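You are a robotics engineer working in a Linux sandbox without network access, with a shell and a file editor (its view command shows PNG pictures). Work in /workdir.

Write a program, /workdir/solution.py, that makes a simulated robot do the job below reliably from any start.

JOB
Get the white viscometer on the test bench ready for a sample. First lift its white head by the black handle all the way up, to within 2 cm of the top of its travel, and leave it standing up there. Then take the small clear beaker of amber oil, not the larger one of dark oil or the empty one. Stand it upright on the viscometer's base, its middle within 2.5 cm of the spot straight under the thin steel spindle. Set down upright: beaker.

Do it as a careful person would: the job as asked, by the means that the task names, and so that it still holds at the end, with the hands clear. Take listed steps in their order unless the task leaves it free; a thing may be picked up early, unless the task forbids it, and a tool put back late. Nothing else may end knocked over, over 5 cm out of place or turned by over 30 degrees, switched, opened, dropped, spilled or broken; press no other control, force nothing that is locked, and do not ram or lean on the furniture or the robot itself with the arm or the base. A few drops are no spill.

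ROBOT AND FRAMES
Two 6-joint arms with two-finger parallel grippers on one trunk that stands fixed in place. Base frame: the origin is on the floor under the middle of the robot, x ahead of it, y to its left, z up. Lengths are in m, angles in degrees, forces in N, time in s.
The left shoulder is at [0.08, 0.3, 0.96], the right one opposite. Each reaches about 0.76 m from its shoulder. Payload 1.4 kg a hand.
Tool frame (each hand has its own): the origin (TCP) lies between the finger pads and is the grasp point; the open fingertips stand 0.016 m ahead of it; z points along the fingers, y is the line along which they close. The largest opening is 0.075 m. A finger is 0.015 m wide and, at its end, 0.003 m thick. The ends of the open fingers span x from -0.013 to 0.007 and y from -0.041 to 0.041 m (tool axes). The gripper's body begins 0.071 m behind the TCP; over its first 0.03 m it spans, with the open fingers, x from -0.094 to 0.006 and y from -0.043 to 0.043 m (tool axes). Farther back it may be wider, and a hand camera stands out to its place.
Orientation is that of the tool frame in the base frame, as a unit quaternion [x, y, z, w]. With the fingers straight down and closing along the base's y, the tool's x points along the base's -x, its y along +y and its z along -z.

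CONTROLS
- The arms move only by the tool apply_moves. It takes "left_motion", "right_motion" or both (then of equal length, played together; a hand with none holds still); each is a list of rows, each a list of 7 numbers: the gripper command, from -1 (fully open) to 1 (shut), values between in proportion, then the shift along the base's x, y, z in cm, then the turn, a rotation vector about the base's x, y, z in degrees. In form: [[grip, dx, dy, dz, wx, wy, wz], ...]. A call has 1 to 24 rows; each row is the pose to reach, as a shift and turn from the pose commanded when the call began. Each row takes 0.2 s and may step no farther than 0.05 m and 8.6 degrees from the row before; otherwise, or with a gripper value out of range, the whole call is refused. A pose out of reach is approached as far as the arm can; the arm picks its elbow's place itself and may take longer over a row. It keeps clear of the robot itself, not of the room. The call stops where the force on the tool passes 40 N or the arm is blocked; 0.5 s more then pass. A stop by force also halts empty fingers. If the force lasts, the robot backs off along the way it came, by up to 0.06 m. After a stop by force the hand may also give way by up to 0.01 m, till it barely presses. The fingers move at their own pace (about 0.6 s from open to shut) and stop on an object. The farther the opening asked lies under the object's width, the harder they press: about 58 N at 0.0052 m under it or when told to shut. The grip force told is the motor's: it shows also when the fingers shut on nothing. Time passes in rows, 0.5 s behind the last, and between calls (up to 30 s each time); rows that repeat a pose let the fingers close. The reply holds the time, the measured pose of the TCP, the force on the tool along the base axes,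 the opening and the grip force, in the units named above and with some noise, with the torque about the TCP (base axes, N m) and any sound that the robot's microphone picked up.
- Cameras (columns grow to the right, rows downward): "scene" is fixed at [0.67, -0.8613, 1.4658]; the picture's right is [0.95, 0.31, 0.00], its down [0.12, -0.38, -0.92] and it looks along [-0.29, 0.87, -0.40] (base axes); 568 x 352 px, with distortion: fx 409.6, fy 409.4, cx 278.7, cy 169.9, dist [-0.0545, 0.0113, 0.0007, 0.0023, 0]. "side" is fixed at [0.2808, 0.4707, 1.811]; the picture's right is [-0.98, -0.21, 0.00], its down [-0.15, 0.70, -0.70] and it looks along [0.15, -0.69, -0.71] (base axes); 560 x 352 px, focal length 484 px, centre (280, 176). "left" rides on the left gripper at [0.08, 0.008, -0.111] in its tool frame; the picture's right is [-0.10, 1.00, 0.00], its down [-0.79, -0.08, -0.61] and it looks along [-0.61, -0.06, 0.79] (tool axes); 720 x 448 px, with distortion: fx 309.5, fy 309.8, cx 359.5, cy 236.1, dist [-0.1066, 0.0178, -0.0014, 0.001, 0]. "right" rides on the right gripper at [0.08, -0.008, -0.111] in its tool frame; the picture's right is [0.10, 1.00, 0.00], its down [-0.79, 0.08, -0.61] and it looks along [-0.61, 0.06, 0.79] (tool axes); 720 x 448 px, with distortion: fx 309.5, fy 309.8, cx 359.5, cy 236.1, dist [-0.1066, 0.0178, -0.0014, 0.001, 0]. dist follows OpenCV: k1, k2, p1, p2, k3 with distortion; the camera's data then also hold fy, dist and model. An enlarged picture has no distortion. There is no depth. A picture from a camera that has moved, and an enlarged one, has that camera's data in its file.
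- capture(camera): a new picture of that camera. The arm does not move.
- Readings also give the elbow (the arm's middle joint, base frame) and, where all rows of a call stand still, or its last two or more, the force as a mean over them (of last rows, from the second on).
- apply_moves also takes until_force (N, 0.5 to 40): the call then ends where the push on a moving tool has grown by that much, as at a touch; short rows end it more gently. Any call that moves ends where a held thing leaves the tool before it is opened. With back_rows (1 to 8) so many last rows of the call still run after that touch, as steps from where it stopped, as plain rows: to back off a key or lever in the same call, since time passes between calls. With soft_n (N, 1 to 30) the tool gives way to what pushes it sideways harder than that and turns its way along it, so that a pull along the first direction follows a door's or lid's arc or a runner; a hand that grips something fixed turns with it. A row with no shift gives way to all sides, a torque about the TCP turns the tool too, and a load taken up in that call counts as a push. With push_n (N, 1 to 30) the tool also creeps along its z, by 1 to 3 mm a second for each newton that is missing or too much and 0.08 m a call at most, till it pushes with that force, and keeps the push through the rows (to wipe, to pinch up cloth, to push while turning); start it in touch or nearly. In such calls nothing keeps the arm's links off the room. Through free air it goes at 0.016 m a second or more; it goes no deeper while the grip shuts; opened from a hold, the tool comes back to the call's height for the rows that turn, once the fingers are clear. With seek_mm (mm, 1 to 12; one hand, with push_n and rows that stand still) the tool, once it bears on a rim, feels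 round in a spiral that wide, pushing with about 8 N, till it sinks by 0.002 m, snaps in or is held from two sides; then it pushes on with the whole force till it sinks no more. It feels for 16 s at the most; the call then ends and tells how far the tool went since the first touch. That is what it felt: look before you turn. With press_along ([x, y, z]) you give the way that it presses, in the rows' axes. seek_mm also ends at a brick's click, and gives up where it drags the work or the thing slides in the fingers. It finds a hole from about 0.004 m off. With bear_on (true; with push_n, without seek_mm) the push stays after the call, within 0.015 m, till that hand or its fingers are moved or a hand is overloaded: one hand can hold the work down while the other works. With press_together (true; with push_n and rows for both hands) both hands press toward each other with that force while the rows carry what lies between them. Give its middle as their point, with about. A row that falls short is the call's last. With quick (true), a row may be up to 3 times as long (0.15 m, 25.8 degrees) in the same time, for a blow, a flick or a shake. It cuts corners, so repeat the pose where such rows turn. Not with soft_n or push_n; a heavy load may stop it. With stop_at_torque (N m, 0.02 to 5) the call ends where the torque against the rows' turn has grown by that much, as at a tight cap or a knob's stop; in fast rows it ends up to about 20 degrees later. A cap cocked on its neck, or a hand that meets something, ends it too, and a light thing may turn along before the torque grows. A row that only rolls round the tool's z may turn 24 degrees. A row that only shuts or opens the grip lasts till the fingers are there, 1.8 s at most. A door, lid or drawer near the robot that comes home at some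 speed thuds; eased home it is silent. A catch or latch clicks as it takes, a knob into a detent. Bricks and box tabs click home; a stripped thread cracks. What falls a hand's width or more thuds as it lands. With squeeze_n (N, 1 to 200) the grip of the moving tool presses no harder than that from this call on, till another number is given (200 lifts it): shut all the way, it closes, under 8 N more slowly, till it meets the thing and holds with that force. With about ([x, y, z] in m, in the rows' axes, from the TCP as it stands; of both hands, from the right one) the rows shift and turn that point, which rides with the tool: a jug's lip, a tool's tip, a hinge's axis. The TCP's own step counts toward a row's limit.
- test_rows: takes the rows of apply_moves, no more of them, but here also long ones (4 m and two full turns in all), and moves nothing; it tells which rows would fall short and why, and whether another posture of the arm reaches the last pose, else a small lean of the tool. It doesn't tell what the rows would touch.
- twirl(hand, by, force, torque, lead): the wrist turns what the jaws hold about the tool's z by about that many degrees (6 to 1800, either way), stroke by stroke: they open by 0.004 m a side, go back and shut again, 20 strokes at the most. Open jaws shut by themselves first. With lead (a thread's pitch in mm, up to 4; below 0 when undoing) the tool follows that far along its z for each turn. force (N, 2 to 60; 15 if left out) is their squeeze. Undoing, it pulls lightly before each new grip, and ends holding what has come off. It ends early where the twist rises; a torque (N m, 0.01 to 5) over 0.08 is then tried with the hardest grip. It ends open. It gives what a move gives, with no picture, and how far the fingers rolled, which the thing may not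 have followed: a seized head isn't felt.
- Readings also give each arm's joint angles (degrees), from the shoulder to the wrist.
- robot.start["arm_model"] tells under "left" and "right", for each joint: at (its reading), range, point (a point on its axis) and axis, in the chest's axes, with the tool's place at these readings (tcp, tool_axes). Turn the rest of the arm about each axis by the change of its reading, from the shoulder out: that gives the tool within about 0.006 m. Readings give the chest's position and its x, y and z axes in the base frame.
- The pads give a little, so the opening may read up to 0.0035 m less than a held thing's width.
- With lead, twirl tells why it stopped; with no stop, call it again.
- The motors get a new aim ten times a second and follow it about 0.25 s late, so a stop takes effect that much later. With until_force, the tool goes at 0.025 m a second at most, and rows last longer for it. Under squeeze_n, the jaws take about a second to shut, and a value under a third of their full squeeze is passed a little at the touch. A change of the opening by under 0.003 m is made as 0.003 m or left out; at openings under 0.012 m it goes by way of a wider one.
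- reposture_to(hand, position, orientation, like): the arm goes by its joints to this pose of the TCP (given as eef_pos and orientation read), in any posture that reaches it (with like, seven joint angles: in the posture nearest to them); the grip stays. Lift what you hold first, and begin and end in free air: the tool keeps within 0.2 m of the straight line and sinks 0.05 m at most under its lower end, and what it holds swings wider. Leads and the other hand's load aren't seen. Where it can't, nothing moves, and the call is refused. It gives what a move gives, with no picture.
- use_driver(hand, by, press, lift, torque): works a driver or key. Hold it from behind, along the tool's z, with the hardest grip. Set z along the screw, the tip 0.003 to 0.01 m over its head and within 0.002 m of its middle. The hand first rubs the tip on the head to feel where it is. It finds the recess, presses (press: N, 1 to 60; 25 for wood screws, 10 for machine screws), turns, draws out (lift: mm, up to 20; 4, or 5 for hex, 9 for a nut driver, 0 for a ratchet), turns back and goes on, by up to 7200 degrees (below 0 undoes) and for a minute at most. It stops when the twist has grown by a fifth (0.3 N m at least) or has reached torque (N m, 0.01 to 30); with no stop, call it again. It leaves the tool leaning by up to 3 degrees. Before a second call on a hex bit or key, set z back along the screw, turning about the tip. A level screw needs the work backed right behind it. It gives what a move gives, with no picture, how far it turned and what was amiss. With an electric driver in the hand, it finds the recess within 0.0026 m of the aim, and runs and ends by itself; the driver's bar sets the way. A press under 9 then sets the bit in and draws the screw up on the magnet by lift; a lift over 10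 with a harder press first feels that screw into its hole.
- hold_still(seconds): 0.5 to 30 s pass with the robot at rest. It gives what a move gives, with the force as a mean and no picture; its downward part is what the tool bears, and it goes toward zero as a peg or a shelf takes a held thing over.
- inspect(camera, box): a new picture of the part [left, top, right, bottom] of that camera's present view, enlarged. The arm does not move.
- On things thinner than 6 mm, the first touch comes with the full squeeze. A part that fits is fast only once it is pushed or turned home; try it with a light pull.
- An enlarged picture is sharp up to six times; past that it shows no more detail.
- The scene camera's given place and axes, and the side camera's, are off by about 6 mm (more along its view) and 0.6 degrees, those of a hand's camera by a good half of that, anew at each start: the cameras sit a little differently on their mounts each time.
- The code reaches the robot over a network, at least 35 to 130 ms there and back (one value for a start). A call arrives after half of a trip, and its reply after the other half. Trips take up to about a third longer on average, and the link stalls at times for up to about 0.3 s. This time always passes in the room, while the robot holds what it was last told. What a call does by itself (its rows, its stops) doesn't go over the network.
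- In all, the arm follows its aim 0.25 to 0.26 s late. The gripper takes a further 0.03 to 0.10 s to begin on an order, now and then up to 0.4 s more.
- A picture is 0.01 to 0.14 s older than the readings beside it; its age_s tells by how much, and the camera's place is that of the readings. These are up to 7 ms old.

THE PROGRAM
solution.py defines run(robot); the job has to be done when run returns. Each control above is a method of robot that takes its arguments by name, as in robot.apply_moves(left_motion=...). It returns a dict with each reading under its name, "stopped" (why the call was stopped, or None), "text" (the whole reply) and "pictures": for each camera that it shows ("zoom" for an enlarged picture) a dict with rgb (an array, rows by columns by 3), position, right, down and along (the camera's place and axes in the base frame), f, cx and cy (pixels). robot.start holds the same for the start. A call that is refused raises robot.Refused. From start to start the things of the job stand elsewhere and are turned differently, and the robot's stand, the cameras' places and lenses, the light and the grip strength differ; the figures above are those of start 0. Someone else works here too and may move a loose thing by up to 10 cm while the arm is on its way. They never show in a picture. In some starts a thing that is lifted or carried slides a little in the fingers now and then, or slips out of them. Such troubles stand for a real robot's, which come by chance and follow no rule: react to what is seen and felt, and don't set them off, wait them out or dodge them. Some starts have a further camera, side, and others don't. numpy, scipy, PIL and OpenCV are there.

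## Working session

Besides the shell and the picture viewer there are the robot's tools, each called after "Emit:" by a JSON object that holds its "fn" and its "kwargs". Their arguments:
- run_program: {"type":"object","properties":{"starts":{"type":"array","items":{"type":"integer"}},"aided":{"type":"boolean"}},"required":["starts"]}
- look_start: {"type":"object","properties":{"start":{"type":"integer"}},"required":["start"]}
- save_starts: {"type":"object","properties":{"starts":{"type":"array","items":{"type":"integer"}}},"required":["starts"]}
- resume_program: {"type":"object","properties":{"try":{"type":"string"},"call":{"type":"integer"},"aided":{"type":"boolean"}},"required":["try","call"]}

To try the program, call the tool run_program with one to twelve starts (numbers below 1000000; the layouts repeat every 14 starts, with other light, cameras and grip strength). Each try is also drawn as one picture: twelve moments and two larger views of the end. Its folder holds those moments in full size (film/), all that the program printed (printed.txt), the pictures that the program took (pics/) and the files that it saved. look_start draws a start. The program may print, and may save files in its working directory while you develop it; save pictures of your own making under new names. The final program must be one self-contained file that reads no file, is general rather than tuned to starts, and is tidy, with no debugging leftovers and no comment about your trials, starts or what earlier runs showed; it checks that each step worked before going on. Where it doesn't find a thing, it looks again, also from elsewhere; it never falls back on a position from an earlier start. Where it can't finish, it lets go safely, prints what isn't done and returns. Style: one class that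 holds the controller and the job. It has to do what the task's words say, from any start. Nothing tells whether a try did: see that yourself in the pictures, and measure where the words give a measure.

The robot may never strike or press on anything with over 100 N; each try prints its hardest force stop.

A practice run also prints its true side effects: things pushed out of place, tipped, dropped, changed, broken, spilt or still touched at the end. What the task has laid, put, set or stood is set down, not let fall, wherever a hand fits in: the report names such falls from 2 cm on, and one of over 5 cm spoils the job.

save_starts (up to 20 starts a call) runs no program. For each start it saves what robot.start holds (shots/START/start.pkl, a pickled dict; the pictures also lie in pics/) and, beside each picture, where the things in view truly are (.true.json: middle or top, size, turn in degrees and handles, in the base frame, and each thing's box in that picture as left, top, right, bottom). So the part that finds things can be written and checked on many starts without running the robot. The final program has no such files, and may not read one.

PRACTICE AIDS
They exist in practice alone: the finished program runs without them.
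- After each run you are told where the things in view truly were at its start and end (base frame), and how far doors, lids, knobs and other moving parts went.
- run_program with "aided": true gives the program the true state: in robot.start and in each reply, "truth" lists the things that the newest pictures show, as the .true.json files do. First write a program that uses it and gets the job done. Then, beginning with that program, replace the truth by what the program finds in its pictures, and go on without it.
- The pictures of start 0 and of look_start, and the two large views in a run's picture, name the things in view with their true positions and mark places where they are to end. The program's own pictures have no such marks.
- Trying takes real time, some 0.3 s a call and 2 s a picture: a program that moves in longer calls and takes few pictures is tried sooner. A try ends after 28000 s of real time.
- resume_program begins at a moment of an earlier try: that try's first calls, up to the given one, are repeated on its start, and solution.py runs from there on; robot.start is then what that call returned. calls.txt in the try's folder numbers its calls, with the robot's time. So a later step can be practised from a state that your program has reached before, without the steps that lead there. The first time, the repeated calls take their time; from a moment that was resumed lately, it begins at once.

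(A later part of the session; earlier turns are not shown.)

```bash
cd /workdir && cmp job.py solution.py && echo same && wc -l solution.py && ls runs | tail -15 && cat solution.py
```

```text
same
791 solution.py
027_start4010
028_start4006
029_start4006
030_start5009
030_start5010
030_start5011
030_start5012
030_start5013
030_start5014
030_start5015
030_start5016
030_start5017
030_start5018
030_start5019
030_start5020
"""Raise the viscometer's head by its handle, then stand the beaker of amber oil under the spindle.

The hands' cameras track the marks on the viscometer's base. One estimate, refined by every picture, holds the
viscometer's place, the height of its head, each camera's seat on its mount and the errors of the joint readings.
The viscometer's frame has its origin on the base under the spindle, with x toward the column.
"""

from contextlib import suppress
from functools import partial
from types import SimpleNamespace

import cv2
import numpy as np
from scipy.optimize import least_squares
from scipy.spatial.transform import Rotation

HANDS = ("left", "right")
SIDE = {"left": 1, "right": -1}
JOINTS = [0, 1, 3, 4, 5, 6]
STIFFNESS = np.array([80, 80, 80, 12, 10, 10])
OPENING = 0.075
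UP = np.array([0.0, 0.0, 1.0])
YAW, LIFT = 3, 4
# Farther from a camera than this, things are too small in its picture to be told apart.
SIGHT_RANGE = 0.9

BENCH_HEIGHT = 0.86
PLATE_HEIGHT = 0.016
PLATE_CORNERS = np.array([[-0.09, -0.09], [0.16, 0.09]])
BUTTON = np.array([-0.03, -0.065, 0.009])
HANDLE = np.array([-0.072, 0.0, 0.174])
TRAVEL = 0.105

BEAKER_RADIUS = 0.033
BEAKER_LOAD = 3.5
OIL_LEVEL = 0.0585
GRIP_HEIGHT = 0.064
CARRY_TILT = 70
CLEARANCE = 0.015

# Distance before the beaker, height over its foot, tilt of the hand and tolerance, for each stage of closing in.
APPROACH = ((0.12, 0.125, 60, 0.008), (0.075, 0.074, CARRY_TILT, 0.004), (0.035, 0.067, CARRY_TILT, 0.002),
            (0.0, GRIP_HEIGHT, CARRY_TILT, 0.002))
# Place of the left hand over the bench, its azimuth and its tilt; the right hand mirrors them.
VIEWPOINTS = (((0.28, 0.17, 1.12), -30, 35), ((0.36, 0.14, 1.13), -10, 42), ((0.30, 0.30, 1.10), -10, 28),
              ((0.30, 0.12, 1.06), -50, 20), ((0.34, 0.34, 1.10), -35, 42), ((0.30, 0.36, 1.10), 20, 30))


def ring(x, y, heights, radius, count=24):
    angles = np.linspace(0, 2 * np.pi, count, endpoint=False)
    return np.array([[x + radius * np.cos(a), y + radius * np.sin(a), z] for z in heights for a in angles])


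def turn(vector):
    return cv2.Rodrigues(np.array(vector, float))[0]


def turn_between(start, end):
    return Rotation.from_matrix(end @ start.T).as_rotvec()


def heading(azimuth):
    return np.array([np.cos(azimuth), np.sin(azimuth), 0.0])


def tool_axes(azimuth, tilt, roll=0):
    """Fingers tilted from straight down toward the azimuth (radians); tilt and roll are in degrees."""
    return Rotation.from_euler("ZYZ", [azimuth, np.radians(180 - tilt), np.radians(roll)]).as_matrix()


def mark(colour, parts, anchor, surround=None):
    """A landmark: convex parts of one colour, the point they stand for, and the area that is compared."""
    return SimpleNamespace(colour=colour, parts=parts, anchor=np.array(anchor, float), surround=surround)


def plate_marks():
    """The button, the screws, and the ends of the label and of the display."""
    def strip(near, far, half, z):
        return np.array([[x, y, z] for x in (near, far) for y in (-half, half)])

    marks = [mark("green", [ring(*BUTTON[:2], (0.005, 0.0135), 0.0085)], BUTTON, ring(*BUTTON[:2], (0, 0.018), 0.016))]
    for side in (1, -1):
        for x in (-0.078, 0.148):
            y = side * 0.078
            marks.append(mark("dark", [ring(x, y, (0, 0.002), 0.0035)], (x, y, 0.001), ring(x, y, (0, 0.002), 0.008)))
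        marks.append(mark("dark", [strip(-0.0845, -0.070, 0.039, 0)], (-0.077, side * 0.035, 0),
                          ring(-0.077, side * 0.035, (0,), 0.013)))
        marks.append(mark("dark", [strip(0.061, 0.0895, 0.054, 0.0015)], (0.075, side * 0.048, 0),
                          ring(0.075, side * 0.048, (0,), 0.02)))
    return marks


def handle_mark():
    """The handle: a tube bent to a U."""
    ball = 0.0046 * np.vstack([ring(0, 0, (np.sin(e),), np.cos(e), 12) for e in np.radians(range(-90, 91, 30))])
    bend = [(0.01 - 0.01 * np.sin(a), 0.0175 + 0.01 * np.cos(a)) for a in np.radians([0, 30, 60, 90])]
    half = [(0.029, 0.0275)] + bend
    path = HANDLE + np.array([(x, y, 0) for x, y in half] + [(x, -y, 0) for x, y in half[::-1]])
    return mark("dark", [np.vstack([a + ball, b + ball]) for a, b in zip(path, path[1:])], HANDLE)


def finger_marks():
    """The open fingertips, in the tool frame."""
    sections = ((0.016, (0.0065, -0.0045), 0.0027), (-0.006, (0.007, -0.018), 0.0068))
    marks = []
    for side in (1, -1):
        y = side * OPENING / 2
        shape = [(x, y + side * out, z) for z, xs, thick in sections for x in xs for out in (0, thick)]
        marks.append(mark("fingers", [np.array(shape)], (0.003, y, 0.012), ring(0.002, y, (0.008, 0.02), 0.008)))
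    return marks


PLATE_MARKS, HANDLE_MARK, FINGER_MARKS = plate_marks(), handle_mark(), finger_marks()
OIL_BOTTOM, OIL_MIDDLE = ring(0, 0, (0.003,), 0.0293, 48), 0.031 * UP
NORMALS = np.array([heading(a)[:2] for a in np.radians(range(360))]).T


def make_view(picture):
    """A picture with its light and colour cast evened out, its colour maps and its camera's data."""
    image = picture["rgb"].astype(np.float32) + 4
    light = image.mean(axis=2)
    grey = (np.ptp(image, axis=2) < 0.25 * light) & (light >= np.median(light)) & (image.max(axis=2) < 250)
    image /= np.median(image[grey] / light[grey, None], axis=0) * np.median(light[grey])
    red, green, blue = cv2.GaussianBlur(image, (0, 0), 0.8).transpose(2, 0, 1)
    maps = {"dark": -cv2.morphologyEx(image[..., 0], cv2.MORPH_OPEN, np.ones((3, 3))),
            "green": green - np.maximum(red, blue),
            "amber": np.minimum(red - blue, 2.5 * (green - blue)) / (red + blue + 0.1),
            "light": (red + green + blue) / 3}
    return SimpleNamespace(
        maps=maps, size=np.array(light.shape[::-1]), position=np.array(picture["position"], float),
        axes=Rotation.from_matrix(np.array([picture[k] for k in ("right", "down", "along")]).T).as_matrix(),
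        focal=np.array([picture["f"], picture.get("fy", picture["f"])]),
        centre=np.array([picture["cx"], picture["cy"]]) - 0.5,
        distortion=np.array(picture.get("dist", np.zeros(5)), float))


def project(view, pose, points):
    local = (np.asarray(points) - pose[0]) @ pose[1]
    x, y = (local[..., i] / np.maximum(local[..., 2], 0.01) for i in (0, 1))
    k1, k2, p1, p2, k3 = view.distortion
    r2 = x * x + y * y
    gain = 1 + r2 * (k1 + r2 * (k2 + r2 * k3))
    bent = [x * gain + 2 * p1 * x * y + p2 * (r2 + 2 * x * x), y * gain + 2 * p2 * x * y + p1 * (r2 + 2 * y * y)]
    return np.stack(bent, axis=-1) * view.focal + view.centre


def paint(outlines, corner, size):
    """How much of each pixel of a window the convex hulls of the outlines cover."""
    canvas = np.zeros(size[::-1] * 4, np.uint8)
    for outline in outlines:
        points = np.clip((outline - corner + 0.5) * 4 - 0.5, -1e4, 1e4) * 16
        cv2.fillConvexPoly(canvas, cv2.convexHull(points.round().astype(np.int32)), 255, shift=4)
    return cv2.resize(canvas, tuple(size), interpolation=cv2.INTER_AREA).astype(np.float32) / 255


def match_mark(view, landmark, to_pixels, reach):
    """The best correlation of a landmark within reach of where it is expected, and its anchor's pixel there."""
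    anchor = to_pixels(landmark.anchor)
    if np.any(anchor < 3) or np.any(anchor > view.size - 4):
        return 0, anchor
    outlines = [to_pixels(part) for part in landmark.parts]
    area = outlines if landmark.surround is None else [to_pixels(landmark.surround)]
    low = np.maximum(np.floor(np.vstack(area).min(axis=0)).astype(int) - 4, 0)
    high = np.minimum(np.ceil(np.vstack(area).max(axis=0)).astype(int) + 5, view.size)
    margin = 7 if landmark.surround is None else 3
    mask = cv2.dilate((paint(area, low, high - low) > 0).astype(np.float32), np.ones((margin, margin)))
    template = cv2.GaussianBlur(paint(outlines, low, high - low), (0, 0), 0.8)
    if template[mask > 0].std() < 0.02:
        return 0, anchor
    padded = np.pad(view.maps[landmark.colour], reach, mode="edge")
    window = padded[low[1]:high[1] + 2 * reach, low[0]:high[0] + 2 * reach]
    score = np.nan_to_num(cv2.matchTemplate(window, template, cv2.TM_CCOEFF_NORMED, mask=mask), posinf=0, neginf=0)
    row, column = np.unravel_index(score.argmax(), score.shape)
    if min(row, column) == 0 or max(row, column) == 2 * reach:
        return 0, anchor
    peaks = (score[row, column - 1:column + 2], score[row - 1:row + 2, column])
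    fraction = [(a - c) / (2 * (a - 2 * b + c) - 1e-9) for a, b, c in peaks]
    return score[row, column], anchor + [column - reach, row - reach] + fraction


def patches(mask, least, most):
    """The outlines of the patches of a mask whose area lies in a range, largest first."""
    mask = cv2.morphologyEx(mask.astype(np.uint8), cv2.MORPH_OPEN, np.ones((3, 3)))
    outlines = cv2.findContours(mask, cv2.RETR_EXTERNAL, cv2.CHAIN_APPROX_NONE)[0]
    outlines = sorted(outlines, key=cv2.contourArea, reverse=True)
    return [outline[:, 0] for outline in outlines if least < cv2.contourArea(outline) < most]


def grow(mask, pixels):
    return cv2.dilate(mask.astype(np.uint8), np.ones((2 * pixels + 1,) * 2)) > 0


def oil_shape(foot, lean=np.zeros(3)):
    """Points round the oil's bottom and round its surface, which stays level in a leaning beaker."""
    bottom, axis = OIL_BOTTOM @ turn(lean).T, turn(lean)[:, 2]
    return foot + np.vstack([bottom, bottom + np.outer(OIL_LEVEL - bottom[:, 2] / axis[2], axis)])


def fit_oil(to_pixels, edge, foot, height, spread, leeway=0.001):
    """The beaker's foot and lean that fit points on the oil's edge, with its lowest point near a given height."""
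    along = edge[::len(edge) // 150 + 1] @ NORMALS + 1

    def misfit(pose, slack):
        outline = to_pixels(oil_shape(pose[:3], np.r_[pose[3:], 0]))
        outside = (along - (outline @ NORMALS).max(axis=0)).max(axis=1)
        damped = np.sign(outside) * slack * np.sqrt(np.log1p((outside / slack) ** 2))
        lowest = pose[2] - BEAKER_RADIUS * np.linalg.norm(pose[3:])
        return np.r_[damped * np.sqrt(8 / len(along)), (lowest - height) / spread, pose[3:] / leeway]

    pose = np.r_[foot, 0, 0]
    for slack in (5, 1.5):
        pose = least_squares(misfit, pose, args=(slack,), x_scale=[0.01] * 3 + [leeway] * 2, max_nfev=30).x
    return pose[:3], np.r_[pose[3:], 0]


def rate_oil(view, amber, hidden, outline):
    """How well an outline holds oil: the amber share inside it, less that of a band around it."""
    inside = paint([outline], np.zeros(2), view.size) > 0.5
    shown = inside & ~hidden
    if shown.sum() < max(200, 0.6 * cv2.contourArea(cv2.convexHull(outline.astype(np.float32)))):
        return 0
    if not 0.06 < np.median(view.maps["amber"][shown]) < 0.36:
        return 0
    band = grow(inside, int(0.1 * np.sqrt(inside.sum())) + 3) & ~grow(inside, 2)
    return amber[shown].mean() - amber[band].mean()


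class ViscometerJob:
    def __init__(self, robot):
        self.robot = robot
        self.reading = robot.start
        self.model = robot.start["arm_model"]
        self.chest = np.array(robot.start["chest position"])
        self.grip = {hand: -1.0 for hand in HANDS}
        self.command = {hand: self.read_pose(hand) for hand in HANDS}
        self.backdrop = {hand: np.float32(0.5) for hand in HANDS}
        self.handle_known = False
        self.beaker = None
        self.lean = np.zeros(3)
        self.hold = None
        spreads = {"viscometer": [0.3, 0.3, 0.01, 0.5, 0.01]}
        for hand in HANDS:
            spreads[hand + " mount"] = [0.006] * 3 + [0.004] * 3
            spreads[hand + " joints"] = np.radians([0.8, 0.8, 1.0, 2.5, 2.5, 3.0])
        ends = np.cumsum([len(spread) for spread in spreads.values()])
        self.slot = {name: np.arange(end - len(spread), end) for (name, spread), end in zip(spreads.items(), ends)}
        self.prior = np.r_[0.6, 0, BENCH_HEIGHT + PLATE_HEIGHT, np.zeros(ends[-1] - 3)]
        self.spread = np.concatenate(list(spreads.values()))
        self.state, self.covariance = self.prior.copy(), np.diag(self.spread ** 2)

    # Kinematics

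    def chain(self, hand, angles):
        """The tool's position and axes at these joint angles, and the Jacobian (turn, then shift)."""
        model = self.model[hand]
        rotation, shift, axes, points = np.eye(3), self.chest, [], []
        for joint, angle in zip(JOINTS, angles):
            axis, point = np.array(model["axis"][joint]), np.array(model["point"][joint])
            axes.append(rotation @ axis)
            points.append(rotation @ point + shift)
            rotation = rotation @ turn(axis * (angle - np.radians(model["at"][joint])))
            shift = points[-1] - rotation @ point
        position = rotation @ model["tcp"] + shift
        jacobian = np.hstack([axes, np.cross(axes, position - np.array(points))]).T
        return position, rotation @ np.array(model["tool_axes"]).T, jacobian

    def solve_arm(self, hand, position, axes):
        """The joint angles for a pose, their Jacobian, and the elbow's bend in degrees (0 if out of reach)."""
        low, high = np.radians(np.array(self.model[hand]["range"])[JOINTS]).T + [[0.03], [-0.03]]
        angles = np.radians([0, 20, 90, 0, 90, 0])
        angles[0] = self.bearing(hand, position) * self.model[hand]["axis"][0][2]
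        for _ in range(40):
            at, facing, jacobian = self.chain(hand, angles)
            miss = np.r_[turn_between(facing, axes), position - at]
            if np.abs(miss).max() < 1e-4:
                break
            step = np.linalg.solve(jacobian.T @ jacobian + 1e-4 * np.eye(6), jacobian.T @ miss)
            angles = np.clip(angles + step / max(1, np.abs(step).max() / 0.4), low, high)
        bend = np.degrees(angles[2]) if np.abs(miss).max() < 1e-3 else 0
        return SimpleNamespace(angles=angles, jacobian=jacobian, bend=bend)

    def root(self, hand):
        return self.chest + self.model[hand]["point"][0]

    def bearing(self, hand, point):
        offset = point - self.root(hand)
        return np.arctan2(offset[1], offset[0])

    def distance(self, hand, point):
        return np.linalg.norm((point - self.root(hand))[:2])

    def hands_by_distance(self, point):
        return sorted(HANDS, key=lambda hand: self.distance(hand, point))

    def read_pose(self, hand):
        axes = Rotation.from_quat(self.reading[hand + "_orientation"]).as_matrix()
        return np.array(self.reading[hand + "_eef_pos"]), axes

    def read_angles(self, hand):
        return np.radians(self.reading[hand + "_joint angles"])[JOINTS]

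    def read_jacobian(self, hand):
        return self.chain(hand, self.read_angles(hand))[2]

    def true_pose(self, hand):
        position, axes = self.read_pose(hand)
        error = self.read_jacobian(hand) @ self.state[self.slot[hand + " joints"]]
< truncated lines 326-520 >
...  guesses[:, LIFT] = np.linspace(-0.008, TRAVEL + 0.008, 25)
        scores = [match_mark(view, HANDLE_MARK, partial(to_pixels, guess), 6)[0] for guess in guesses]
        if max(scores) > 0.8:
            self.forget([LIFT])
            self.state = guesses[np.argmax(scores)]
            self.handle_known = self.track(view, [HANDLE_MARK], to_pixels, self.state, (8, 3), 0.8, 1)
        return self.handle_known

    def find_viscometer(self, view):
        """Looks for the base with the handle over it anywhere in view, whatever was made of earlier sightings."""
        self.forget(np.concatenate([self.slot[name] for name in ("viscometer", "left joints", "right joints")]))
        return self.see_handle(view)

    def support(self, point, margin=0.0):
        """The height of the base where a point lies over it or within a margin of it, else that of the bench."""
        local = self.from_spot(point)[:2]
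        return self.state[2] - PLATE_HEIGHT * (np.linalg.norm(local - np.clip(local, *PLATE_CORNERS)) > margin)

    def beaker_guesses(self, view, last):
        """For each amber patch in view: its edge, where the beaker's foot would be, and a rating for outlines."""
        position, axes = self.camera_pose(view, self.state)
        hidden = (view.maps["light"] < 0.4) & (np.abs(view.maps["amber"]) < 0.06)
        cut_off = grow(np.pad(hidden[1:-1, 1:-1], 1, constant_values=True), 3)
        for threshold in (0.03, 0.055, 0.09):
            amber = (view.maps["amber"] > threshold) & ~hidden
            for outline in patches(amber, 200, 1.5e5)[:10]:
                edge = outline[~cut_off[outline[:, 1], outline[:, 0]]]
                ray = axes @ np.r_[(outline.mean(axis=0) - view.centre) / view.focal, 1]
                foot = position + ray * view.focal[0] * np.sqrt(0.0036 / cv2.contourArea(outline)) - OIL_MIDDLE
                if last is not None:
                    expected = project(view, (position, axes), last + OIL_MIDDLE)
                    foot = last if cv2.pointPolygonTest(outline, tuple(expected), False) > 0 else foot
                if len(edge) >= 30 and abs(foot[2] - self.state[2]) < 0.2:
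                    yield edge, foot, partial(rate_oil, view, amber, hidden)

    def see_beaker(self, view, within=None):
        """Looks for an amber column of the small beaker's size: anywhere, or within a distance of its last place."""
        pose = self.camera_pose(view, self.state)
        to_pixels = partial(project, view, pose)
        last = self.beaker + turn(self.lean) @ OIL_MIDDLE - OIL_MIDDLE - self.overhang() * UP if within else None
        finds = []
        for edge, foot, rate in self.beaker_guesses(view, last):
            for _ in range(2 if self.hold is None else 1):
                floor = (self.support(foot), 0.003) if self.hold is None else (last[2], 0.02)
                foot = fit_oil(to_pixels, edge, foot, *floor)[0]
            expected = np.linalg.norm(foot - last) < within if within else abs(foot[2] - self.support(foot)) < 0.015
            if expected and np.linalg.norm(foot - pose[0]) < SIGHT_RANGE:
                finds.append((rate(to_pixels(oil_shape(foot))), edge, foot, floor))
        rating, edge, foot, floor = max(finds, key=lambda find: find[0], default=(0, None, None, None))
        if rating < 0.72:
            return False
        self.beaker, self.lean = foot, np.zeros(3)
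        if np.linalg.norm(foot - pose[0]) < 0.23:
            foot, lean = fit_oil(to_pixels, edge, foot, *floor, leeway=0.3)
            if np.linalg.norm(lean) > np.radians(10):
                self.beaker, self.lean = foot, lean
        return True

    def find_beaker(self, view):
        """Looks for the beaker within reach, once the viscometer's marks have told how the camera truly stands."""
        self.see_viscometer(view)
        return self.see_beaker(view) and (self.beaker_is_placed() or any(map(self.can_take, HANDS)))

    def search(self, see, name):
        """Looks from one viewpoint after another till a thing is seen."""
        for place, azimuth, tilt in VIEWPOINTS:
            for hand in self.hands_by_distance(self.state[:3]):
                self.take_turn(hand)
                axes = tool_axes(np.radians(SIDE[hand] * azimuth), tilt)
                self.move(hand, np.multiply(place, (1, SIDE[hand], 1)), axes)
                if see(self.look(hand)):
                    return
        raise RuntimeError(f"the {name} was not found")

    def inspect_viscometer(self):
        """Looks at the viscometer from close by, else searches for it afresh, and returns the close view."""
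        hand = self.hands_by_distance(self.state[:3])[0]
        self.take_turn(hand)
        self.hover(hand, self.state[:3], 0.28, 0.25, 44)
        view = self.look(hand)
        if not self.see_handle(view):
            self.search(self.find_viscometer, "viscometer")
        return view

    # The head

    def head_is_up(self):
        return self.state[LIFT] > TRAVEL - 0.011

    def lift_head(self, hand, pull):
        """Takes the handle between a finger above and one below, and pulls it up against the end of its travel."""
        self.take_turn(hand)
        off_axis = self.bearing(hand, self.on_viscometer(HANDLE)) - self.state[YAW]
        axes = tool_axes(self.state[YAW] + np.clip(0.6 * off_axis, -0.3, 0.3), 85, -90 * SIDE[hand])
        self.move(hand, self.on_viscometer(HANDLE) - 0.13 * axes[:, 2] + 0.03 * UP, axes)
        self.see_viscometer(self.look(hand))
        self.set_grip(hand, 0.055)
        self.move(hand, self.on_viscometer(HANDLE) - 0.06 * axes[:, 2], axes, 0.004)
        self.see_viscometer(self.look(hand))
        self.move(hand, self.on_viscometer(HANDLE) + 0.002 * axes[:, 2], axes, 0.003, 0.015)
        self.set_grip(hand, 0, squeeze_n=45)
        if not 0.005 < self.width(hand) < 0.014:
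            raise RuntimeError("the handle is not in the fingers")
        rest = TRAVEL - self.state[LIFT]
        self.handle_known = False
        self.stroke(hand, np.interp(range(25), (6, 17, 18, 24), (0, rest + 0.02, rest + 0.02, rest - 0.002)),
                    np.interp(range(25), (0, 6, 18, 24), (0, pull, pull, 0)))

    def raise_head(self):
        self.inspect_viscometer()
        for pull in (17, 20, 23, 26):
            if self.head_is_up():
                return
            hand = self.hands_by_distance(self.state[:3])[0]
            self.attempt(hand, partial(self.lift_head, hand, pull))
            self.inspect_viscometer()
        if not self.head_is_up():
            raise RuntimeError("the head does not stay at the top")

    # The beaker

    def approach_pose(self, hand, before, height, tilt):
        azimuth = self.bearing(hand, self.beaker)
        before = np.clip(self.distance(hand, self.beaker) - 0.27, 0.4 * before, before)
        grip = self.beaker + turn(self.lean) @ UP * GRIP_HEIGHT
        return grip - before * heading(azimuth) + (height - GRIP_HEIGHT) * UP, tool_axes(azimuth, tilt)

    def can_take(self, hand):
        return all(self.elbow_bend(hand, *self.approach_pose(hand, *stage[:3])) > 25 for stage in APPROACH)

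    def pick_up(self, hand):
        """Closes in on the beaker by stages, with a look after each, and lifts it just clear."""
        self.take_turn(hand)
        self.hover(hand, self.beaker, 0.19, 0.19, 35)
        view = self.look(hand)
        self.see_viscometer(view)
        if not self.see_beaker(view, 0.04):
            raise RuntimeError("the beaker is not where it was")
        for before, height, tilt, tolerance in APPROACH:
            self.move(hand, *self.approach_pose(hand, before, height, tilt), tolerance, max(0.012, 0.25 * before))
            if not self.see_beaker(self.look(hand), 0.014 + 0.2 * before):
                raise RuntimeError("the beaker is not where it was")
        self.set_grip(hand, 0, squeeze_n=25)
        self.check_hold(hand)
        self.command[hand] = self.read_pose(hand)
        self.stroke(hand, np.interp(range(7), (3, 6), (0, CLEARANCE)), np.interp(range(7), (0, 3), (0, BEAKER_LOAD)))
        self.check_hold(hand)

    def spans_beaker(self, hand):
        return self.width(hand) > 2 * BEAKER_RADIUS - 0.005

    def check_hold(self, hand):
        """Checks that the beaker is in the fingers, and measures where its foot hangs in the tool frame."""
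        position, axes = self.true_pose(hand)
        if self.hold is not None:
            self.beaker = position + axes @ self.hold
        if not self.spans_beaker(hand) or not self.see_beaker(self.look(hand), 0.045):
            raise RuntimeError("the beaker is not in the fingers")
        self.hold = (self.beaker - position) @ axes
        if position[2] - self.beaker[2] > GRIP_HEIGHT + 0.016:
            raise RuntimeError("the beaker has slid down in the fingers")

    def placing(self, hand, goal):
        """A place at the goal or just short of it, and an azimuth, that leave the elbow as well bent as may be."""
        bearing = self.bearing(hand, goal)
        for bend in (42, 36, 30, 20):
            for short, share in ((0, 0.3), (0.004, 0.3), (0.004, 0.6), (0.007, 0.6), (0.01, 0.6), (0.012, 0.8)):
                place, azimuth = goal - short * heading(bearing), share * bearing + (1 - share) * self.state[YAW]
                if self.elbow_bend(hand, place + (GRIP_HEIGHT + CLEARANCE) * UP, tool_axes(azimuth, CARRY_TILT)) > bend:
                    return place, azimuth
        return None

    def route(self, goal):
        """Short stages from the beaker to a goal; they enter the base from its front and never end over its edge."""
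        start, end = self.from_spot(self.beaker)[:2], self.from_spot(goal)[:2]
        points = [start]

        def extend(corner):
            count = int(np.linalg.norm(corner - points[-1]) / 0.06) + 1
            points.extend(np.linspace(points[-1], corner, count + 1)[1:])

        if self.support(self.beaker) == self.state[2]:
            extend(start + 0.2 * (end - start))
        elif start[0] > -0.12:
            extend((-0.135, start[1]))
        if self.support(self.beaker) < self.support(goal):
            extend((-0.135, np.clip(start[1], -0.03, 0.03)))
            points.append(np.array([-0.06, 0]))
        extend(end)
        return self.on_viscometer(np.c_[points, np.zeros(len(points))])

    def overhang(self):
        """How far the beaker's lowest point lies under the middle of its foot."""
        return BEAKER_RADIUS * np.linalg.norm(self.lean)

    def carry_to(self, hand, point, height, axes):
        self.move(hand, np.r_[point[:2], height + self.overhang()] - axes @ self.hold, axes, 0.005, 0.01)
        self.check_hold(hand)

    def stand_up(self, hand):
        """Takes a leaning beaker to the open bench and turns it upright, unless that would lower the hand's camera."""
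        x, y, _ = self.from_spot(self.beaker)
        point = self.on_viscometer((min(x, -0.15), y, 0))
        axes = self.true_pose(hand)[1]
        self.carry_to(hand, point, self.beaker[2], axes)
        upright = turn(-self.lean) @ axes
        self.carry_to(hand, point, self.support(point) + CLEARANCE, upright if upright[2, 2] < axes[2, 2] else axes)

    def carry(self, hand):
        """Carries the beaker low and upright to the spot or, if that is out of reach, to before the viscometer."""
        placing = self.placing(hand, self.state[:3]) or self.placing(hand, self.on_viscometer((-0.17, 0, 0)))
        if placing is None:
            raise RuntimeError("the viscometer is out of reach")
        goal, last = placing
        points = self.route(goal)
        floors = [self.support(point, BEAKER_RADIUS + 0.015) for point in points]
        azimuths = np.linspace(self.bearing(hand, self.beaker), last, len(points))
        for i, (point, azimuth) in enumerate(zip(points, azimuths)):
            if self.lean.any():
                self.stand_up(hand)
                raise RuntimeError("the beaker leaned in the fingers")
            clearance = np.interp(np.linalg.norm(self.from_spot(point)), (0.03, 0.09), (0.01, CLEARANCE))
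            self.carry_to(hand, point, max(floors[max(i - 1, 0):i + 2]) + clearance, tool_axes(azimuth, CARRY_TILT))

    def set_down(self, hand):
        """Lowers the beaker onto what is under it till the hand is slack, and tells whether it is still held."""
        self.reading = self.robot.hold_still(seconds=0.5)
        position, axes = self.true_pose(hand)
        foot = position + axes @ self.hold
        with suppress(RuntimeError):
            for gap in (max(foot[2] - self.overhang() - self.support(foot, 0.01), 0), 0):
                if not self.spans_beaker(hand):
                    break
                (position, axes), (aim, facing) = self.read_pose(hand), self.command[hand]
                self.shift(hand, position - gap * UP - aim, turn_between(facing, axes), 0.004)
        return self.spans_beaker(hand)

    def bring_beaker(self, hand):
        self.pick_up(hand)
        self.carry(hand)

    def beaker_is_placed(self):
        return np.linalg.norm(self.from_spot(self.beaker)[:2]) < 0.02

    def place_beaker(self):
        self.search(self.find_beaker, "beaker of amber oil")
        for _ in range(12):
            hand = next(filter(self.can_take, self.hands_by_distance(self.state[:3])), None)
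            if hand is None:
                raise RuntimeError("the beaker is out of reach")
            self.attempt(hand, partial(self.bring_beaker, hand))
            if not self.see_beaker(self.inspect_viscometer()):
                self.search(self.find_beaker, "beaker of amber oil")
            if self.beaker_is_placed():
                return
        raise RuntimeError("the beaker does not get to the spot")

    # The job

    def attempt(self, hand, step):
        """Tries a step and lets go afterward, however it went."""
        try:
            step()
        except (RuntimeError, self.robot.Refused) as trouble:
            print(f"Letting go to try again: {trouble}.")
        self.let_go(hand)

    def run(self):
        undone = ["raise the head", "stand the beaker under the spindle"]
        try:
            for hand in HANDS:
                position = self.read_pose(hand)[0]
                self.move(hand, position + max(1.0 - position[2], 0) * np.array([-0.2, 0, 1]), tool_axes(0, 5), 0.03)
            self.search(self.see_viscometer, "viscometer")
            self.raise_head()
            undone = undone[1:]
            self.place_beaker()
            undone = [] if self.head_is_up() else ["keep the head up"]
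            for hand in HANDS:
                self.park(hand)
        except (RuntimeError, self.robot.Refused) as trouble:
            print(f"Stopped: {trouble}.")
        if undone:
            print(f"Not done: {'; '.join(undone)}.")
        else:
            print("Done: the head is up and the beaker stands under the spindle.")


def run(robot):
    ViscometerJob(robot).run()
```

```bash
cd /workdir && sed -n 324,522p solution.py; ls runs/030_start5019; cat runs/030_start5019/printed.txt
```

```text
        if self.reading["stopped"]:
            self.command[hand] = self.read_pose(hand)
            raise RuntimeError(self.reading["stopped"])
        position, axes = self.command[hand]
        self.command[hand] = position + steps[-1][0], turn(steps[-1][1]) @ axes

    def shift(self, hand, offset, rotation=np.zeros(3), step=0.03):
        """Shifts and turns the commanded pose, easing in and out, and slower where a joint has far to go."""
        position, axes = self.read_pose(hand)
        swing = self.solve_arm(hand, position + offset, turn(rotation) @ axes).angles - self.read_angles(hand)
        length = max(np.linalg.norm(offset), 0.35 * np.linalg.norm(rotation), 0.25 * np.abs(swing[:3]).max())
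        count = int(length / step) + 1
        shares = (1 - np.cos(np.linspace(0, np.pi, count + 1))) / 2
        for first in range(0, count, 24):
            self.play(hand, [(offset * part, rotation * part) for part in shares[first + 1:first + 25] - shares[first]])

    def move(self, hand, position, axes, tolerance=0.012, step=0.03):
        """Goes to a true pose, and corrects for what the soft joints fall short by."""
        position, axes = self.pose_to_read(hand, position, axes)
        for gain in (1, 0.8, 0.8, 0.8):
            at, facing = self.read_pose(hand)
            offset, rotation = position - at, turn_between(facing, axes)
            if np.linalg.norm(offset) < tolerance and np.linalg.norm(rotation) < 5 * tolerance:
                break
            self.shift(hand, offset * gain, rotation * gain, step)

    def stroke(self, hand, heights, loads):
        """Moves straight up or down, the command leading each joint by as much as the load bends it."""
        start, axes = self.read_pose(hand)
        arms = [self.solve_arm(hand, start + height * UP, axes) for height in heights]
        poses = [self.chain(hand, arm.angles + arm.jacobian[5] * load / STIFFNESS) for arm, load in zip(arms, loads)]
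        self.play(hand, [(pose[0] - poses[0][0], turn_between(poses[0][1], pose[1])) for pose in poses[1:]])
        return self.read_pose(hand)[0][2] - start[2]

    def set_grip(self, hand, width, **options):
        self.grip[hand] = float(1 - 2 * width / OPENING)
        self.play(hand, np.zeros((2, 2, 3)), **options)

    def width(self, hand):
        return self.reading[hand + "_gripper_width"]

    def park(self, hand):
        self.move(hand, np.array([0.26, SIDE[hand] * 0.33, 1.10]), tool_axes(0, 30), 0.03)

    def take_turn(self, hand):
        """Gets the other hand out of the way."""
        self.park(HANDS[1 - HANDS.index(hand)])

    def hover(self, hand, point, before, height, tilt):
        """Goes to where the hand's camera looks down on a point from before it."""
        azimuth = self.bearing(hand, point)
        position = self.root(hand) + heading(azimuth) * np.clip(self.distance(hand, point) - before, 0.2, 0.5)
        position[2] = self.state[2] + height
        self.move(hand, position, tool_axes(azimuth, tilt))

    def let_go(self, hand):
        """Sets down what is held, opens the hand, and draws it back along the fingers and up.

        Fingers that have lost the beaker stand over its mouth, so they stay narrow till they are clear of it.
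        """
        lost = self.hold is not None and not self.set_down(hand)
        self.hold = None
        with suppress(RuntimeError):
            self.set_grip(hand, 0.015 if lost else OPENING)
        with suppress(RuntimeError):
            position, axes = self.true_pose(hand)
            back = np.clip(self.distance(hand, position) - 0.25, 0.05, 0.10)
            self.shift(hand, lost * CLEARANCE * UP - back * axes[:, 2], step=0.0125)
        position, axes = self.true_pose(hand)
        if position[2] < self.state[2] + 0.13:
            self.shift(hand, (self.state[2] + 0.14 - position[2]) * UP - 0.02 * axes[:, 2])
        if lost:
            self.set_grip(hand, OPENING)

    # Sight

    def look(self, hand):
        view = make_view(self.robot.capture(camera=hand)["pictures"][hand])
        view.hand, view.tool, view.jacobian = hand, self.read_pose(hand), self.read_jacobian(hand)
        joints = self.slot[hand + " joints"]
        self.covariance[joints, joints] += np.radians([0.1, 0.1, 0.15, 0.3, 0.3, 0.3]) ** 2
        if hand in self.backdrop and self.width(hand) > OPENING - 0.001:
            self.see_fingers(view)
        return view

    def mounted_pose(self, view, state):
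        mount = state[self.slot[view.hand + " mount"]]
        return view.position + view.axes @ mount[3:], view.axes @ turn(mount[:3])

    def camera_pose(self, view, state):
        position, axes = self.mounted_pose(view, state)
        error = view.jacobian @ state[self.slot[view.hand + " joints"]]
        rotation = turn(error[:3])
        return view.tool[0] + error[3:] + rotation @ (position - view.tool[0]), rotation @ axes

    def on_viscometer(self, points, state=None):
        """Points of the viscometer in the base frame; those of its head ride up with it."""
        state = self.state if state is None else state
        points = np.asarray(points)
        return points @ turn(state[YAW] * UP).T + state[:3] + (points[..., 2:] > 0.1) * state[LIFT] * UP

    def from_spot(self, point):
        return (point - self.state[:3]) @ turn(self.state[YAW] * UP)

    def viscometer_pixels(self, view, state, points):
        return project(view, self.camera_pose(view, state), self.on_viscometer(points, state))

    def finger_pixels(self, view, state, points):
        return project(view, self.mounted_pose(view, state), points @ view.tool[1].T + view.tool[0])

    def forget(self, slots):
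        """Puts parts of the estimate back to what is known without a picture."""
        self.state[slots] = self.prior[slots]
        self.covariance[slots], self.covariance[:, slots] = 0, 0
        self.covariance[slots, slots] = self.spread[slots] ** 2

    def fit_state(self, to_pixels, points, pixels, guess):
        """The estimate that best agrees both with what is known so far and with the points seen at these pixels."""
        root = np.linalg.cholesky(self.covariance)

        def misfit(scaled):
            miss = (to_pixels(self.state + root @ scaled, points) - pixels).ravel() / 0.8
            return np.r_[miss / (1 + (miss / 2) ** 2) ** 0.25, scaled]

        fit = least_squares(misfit, np.linalg.solve(root, guess - self.state), max_nfev=25, xtol=1e-4, ftol=1e-4)
        state = self.state + root @ fit.x
        return SimpleNamespace(state=state, covariance=root @ np.linalg.inv(fit.jac.T @ fit.jac) @ root.T,
                               surprise=np.linalg.norm(fit.x),
                               hits=np.sum(np.linalg.norm(to_pixels(state, points) - pixels, axis=1) < 2))

    def track(self, view, marks, to_pixels, guess, reaches, likeness, least):
        """Matches landmarks ever closer around a guess, and keeps the result if enough of them agree."""
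        for reach in reaches:
            matches = [(m.anchor, *match_mark(view, m, partial(to_pixels, guess), reach)) for m in marks]
            found = [(anchor, pixel) for anchor, score, pixel in matches if score > likeness]
            if len(found) < min(least, 3):
                return False
            fit = self.fit_state(to_pixels, *map(np.array, zip(*found)), guess)
            guess = fit.state
        if fit.hits < least or fit.surprise > 5:
            return False
        self.state, self.covariance = fit.state, fit.covariance
        return True

    def see_fingers(self, view):
        """Finds how the camera sits, from the fingertips: they alone stay dark in picture after picture."""
        self.backdrop[view.hand] = np.maximum(self.backdrop[view.hand], np.minimum(view.maps["light"], 0.75))
        view.maps["fingers"] = -self.backdrop[view.hand]
        if self.track(view, FINGER_MARKS, partial(self.finger_pixels, view), self.state, (24, 6), 0.93, 2):
            del self.backdrop[view.hand]

    def viscometer_guesses(self, view):
        """The estimate as it stands, then estimates that put the button on a green spot in view, likeliest first."""
        yield self.state
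        fits = [self.fit_state(partial(self.viscometer_pixels, view), BUTTON[None], outline.mean(axis=0), self.state)
                for outline in patches(view.maps["green"] > 0.12, 8, 2500)[:12]]
        for fit in sorted(fits, key=lambda fit: fit.surprise):
            if not fit.hits or fit.surprise > 4 or np.linalg.norm(fit.state[:3] - view.position) > SIGHT_RANGE:
                continue
            for yaw in np.radians([0, 14, -14, 28, -28, 42, -42]):
                if yaw ** 2 <= 4 * self.covariance[YAW, YAW]:
                    guess = fit.state.copy()
                    guess[YAW] = self.state[YAW] + yaw
                    guess[:3] += self.on_viscometer(BUTTON, fit.state) - self.on_viscometer(BUTTON, guess)
                    yield guess

    def see_viscometer(self, view):
        marks = PLATE_MARKS + [HANDLE_MARK] * self.handle_known
        return any(self.track(view, marks, partial(self.viscometer_pixels, view), guess, (10, 5, 3), 0.7, 5)
                   for guess in self.viscometer_guesses(view))

    def see_handle(self, view):
        """Measures afresh how high the head stands."""
        self.handle_known = False
        if not self.see_viscometer(view):
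            return False
        to_pixels = partial(self.viscometer_pixels, view)
        guesses = np.tile(self.state, (25, 1))
        guesses[:, LIFT] = np.linspace(-0.008, TRAVEL + 0.008, 25)
        scores = [match_mark(view, HANDLE_MARK, partial(to_pixels, guess), 6)[0] for guess in guesses]
        if max(scores) > 0.8:
            self.forget([LIFT])
            self.state = guesses[np.argmax(scores)]
            self.handle_known = self.track(view, [HANDLE_MARK], to_pixels, self.state, (8, 3), 0.8, 1)
        return self.handle_known

    def find_viscometer(self, view):
        """Looks for the base with the handle over it anywhere in view, whatever was made of earlier sightings."""
        self.forget(np.concatenate([self.slot[name] for name in ("viscometer", "left joints", "right joints")]))
        return self.see_handle(view)

    def support(self, point, margin=0.0):
        """The height of the base where a point lies over it or within a margin of it, else that of the bench."""
        local = self.from_spot(point)[:2]
        return self.state[2] - PLATE_HEIGHT * (np.linalg.norm(local - np.clip(local, *PLATE_CORNERS)) > margin)

    def beaker_guesses(self, view, last):
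        """For each amber patch in view: its edge, where the beaker's foot would be, and a rating for outlines."""
        position, axes = self.camera_pose(view, self.state)
calls.txt
film
film.png
pics
printed.txt
solution.py
Letting go to try again: stopped in row 6 (right hand): the held thing left the tool; the commanded pose is now the measured one.
Letting go to try again: the beaker has slid down in the fingers.
Done: the head is up and the beaker stands under the spindle.
```

View /workdir/runs/030_start5019/film.png

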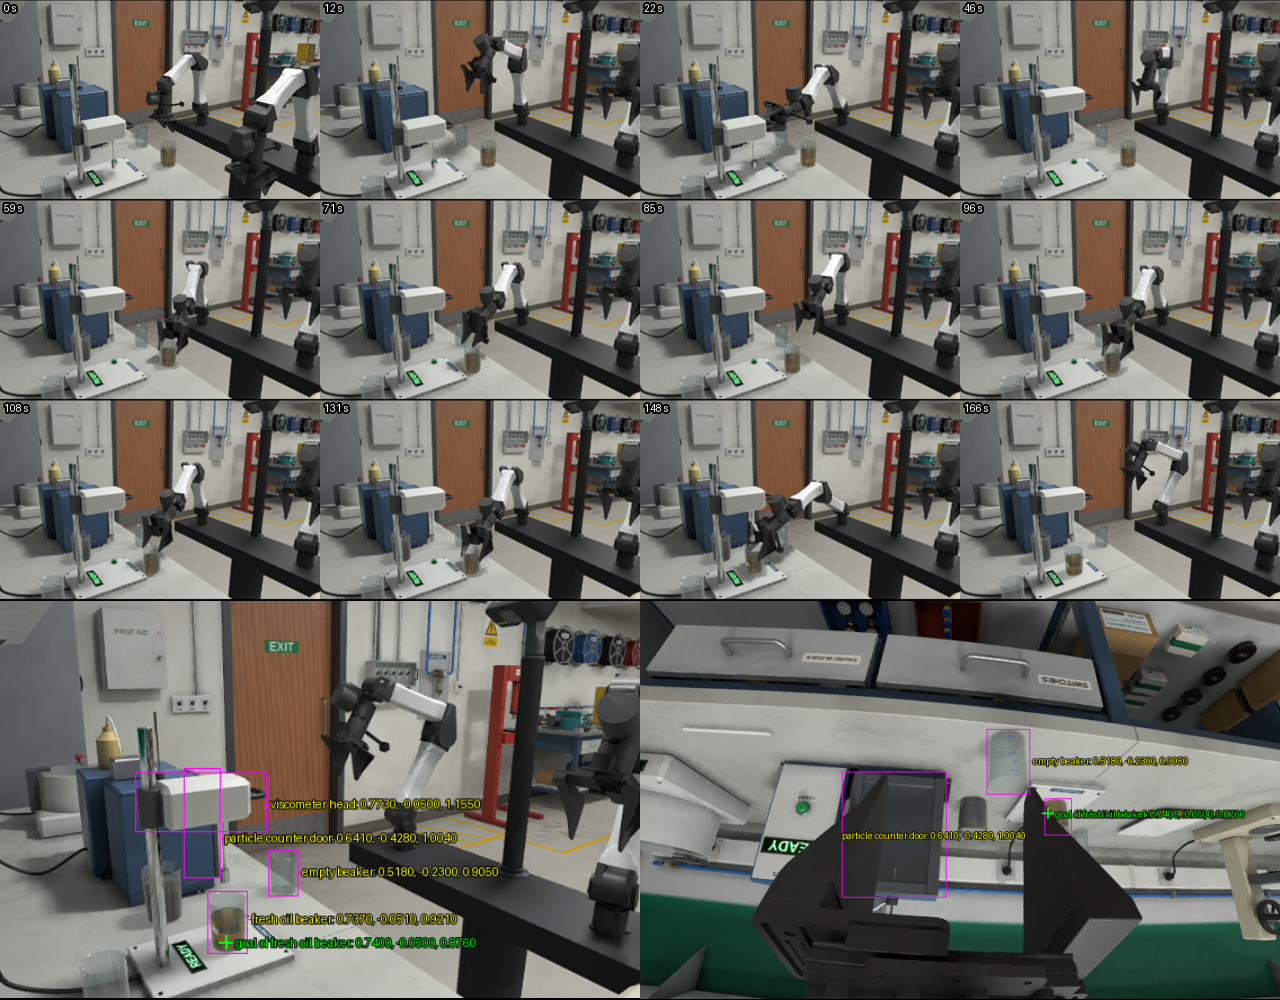

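Emit:
{"fn": "run_program", "kwargs": {"starts": [5021,5022], "aided": false}}

```text
start 5021: the program ran to its end; ended at 100 s after 66 calls; force stops 0; side effects: none; picture: runs/031_start5021/film.png
truly, at the start (base frame, m): viscometer head middle [0.773, -0.05, 1.05], slid to 0.105 (shut 0.0, open 0.105); fresh oil beaker middle [0.581, 0.101, 0.905], turned -34.0 degrees; viscometer pad top [0.74, -0.05, 0.876], turned 90.0 degrees; empty beaker middle [0.511, -0.23, 0.905], turned -90.0 degrees; spring cartridge middle [0.56, 0.62, 0.887], turned -90.0 degrees; particle counter door middle [0.641, -0.428, 1.004], turned to 0.0 degrees (shut 0.0, open 110.0); pressure switch middle [0.637, -0.29, 0.668], turned -150.0 degrees; pressure switch middle [0.636, -0.221, 0.668], turned 148.0 degrees; switches drawer middle [0.68, -0.255, 0.682], slid to 0.0 (shut 0.0, open 0.384); viscometer button middle [0.71, -0.115, 0.884], slid to -0.0 (shut 0.0, open 0.005); bench scale middle [0.84, 0.35, 0.869], turned -90.0 degrees
truly, at the end (base frame, m): viscometer head middle [0.773, -0.05, 1.155], slid to 0.0 (shut 0.0, open 0.105); fresh oil beaker middle [0.731, -0.048, 0.921], turned -55.0 degrees; viscometer pad top [0.74, -0.05, 0.876], turned 90.0 degrees; empty beaker middle [0.511, -0.23, 0.905], turned -90.0 degrees; particle counter door middle [0.641, -0.428, 1.004], turned to 0.0 degrees (shut 0.0, open 110.0)
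truly, parts that move: viscometer head slides from 0 (shut) to 105 (open) mm: 105 at the start, 0 to 105 on the way, 0 at the end; particle counter door turns from 0 (shut) to 110 (open) degrees: 0 at the start, 0 to 0 on the way, 0 at the end; switches drawer slides from 0 (shut) to 384 (open) mm: 0 at the start, 0 to 0 on the way, 0 at the end; viscometer button slides from 0 (shut) to 5 (open) mm: -0 at the start, -0 to -0 on the way, -0 at the end; viscometer spindle turns from 0 (shut) to 360 (open) degrees: 0 at the start, 0 to 0 on the way, 0 at the end; sipper probe slides from 0 (shut) to 155 (open) mm: 0 at the start, 0 to 0 on the way, 0 at the end; bench scale tare button slides from 0 (shut) to 2 (open) mm: -0 at the start, -0 to -0 on the way, -0 at the end
Done: the head is up and the beaker stands under the spindle.

start 5022: the program ran to its end; ended at 92 s after 60 calls; force stops 0; side effects: none; picture: runs/031_start5022/film.png
truly, at the start (base frame, m): viscometer head middle [0.773, -0.05, 1.05], slid to 0.105 (shut 0.0, open 0.105); fresh oil beaker middle [0.617, -0.05, 0.905], turned 89.0 degrees; viscometer pad top [0.74, -0.05, 0.876], turned 90.0 degrees; empty beaker middle [0.587, -0.23, 0.905], turned -90.0 degrees; particle counter door middle [0.641, -0.428, 1.004], turned to 0.0 degrees (shut 0.0, open 110.0); pressure switch middle [0.637, -0.29, 0.668], turned -150.0 degrees; switches drawer middle [0.68, -0.255, 0.682], slid to 0.0 (shut 0.0, open 0.384); spring cartridge middle [0.56, 0.62, 0.887], turned -90.0 degrees; viscometer button middle [0.71, -0.115, 0.884], slid to -0.0 (shut 0.0, open 0.005); particle counter button middle [0.641, -0.612, 0.97], slid to -0.0 (shut 0.0, open 0.005); viscometer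 spindle middle [0.74, -0.05, 0.919], turned to 0.0 degrees (shut 0.0, open 360.0); aluminium test block middle [0.618, -0.607, 0.676], turned -85.0 degrees; bench scale middle [0.84, 0.35, 0.869], turned -90.0 degrees
truly, at the end (base frame, m): viscometer head middle [0.773, -0.05, 1.155], slid to 0.0 (shut 0.0, open 0.105); fresh oil beaker middle [0.74, -0.049, 0.921], turned 77.0 degrees; viscometer pad top [0.74, -0.05, 0.876], turned 90.0 degrees; empty beaker middle [0.587, -0.23, 0.905], turned -90.0 degrees; particle counter door middle [0.641, -0.428, 1.004], turned to 0.0 degrees (shut 0.0, open 110.0)
truly, parts that move: viscometer head slides from 0 (shut) to 105 (open) mm: 105 at the start, 0 to 105 on the way, 0 at the end; particle counter door turns from 0 (shut) to 110 (open) degrees: 0 at the start, 0 to 0 on the way, 0 at the end; switches drawer slides from 0 (shut) to 384 (open) mm: 0 at the start, 0 to 0 on the way, 0 at the end; viscometer button slides from 0 (shut) to 5 (open) mm: -0 at the start, -0 to -0 on the way, -0 at the end; particle counter button slides from 0 (shut) to 5 (open) mm: -0 at the start, -0 to -0 on the way, -0 at the end; viscometer spindle turns from 0 (shut) to 360 (open) degrees: 0 at the start, 0 to 0 on the way, 0 at the end; sipper probe slides from 0 (shut) to 155 (open) mm: 0 at the start, 0 to 0 on the way, 0 at the end; red cartridge plunger slides from 0 (shut) to 26 (open) mm: -0 at the start, -0 to -0 on the way, -0 at the end
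Done: the head is up and the beaker stands under the spindle.
```

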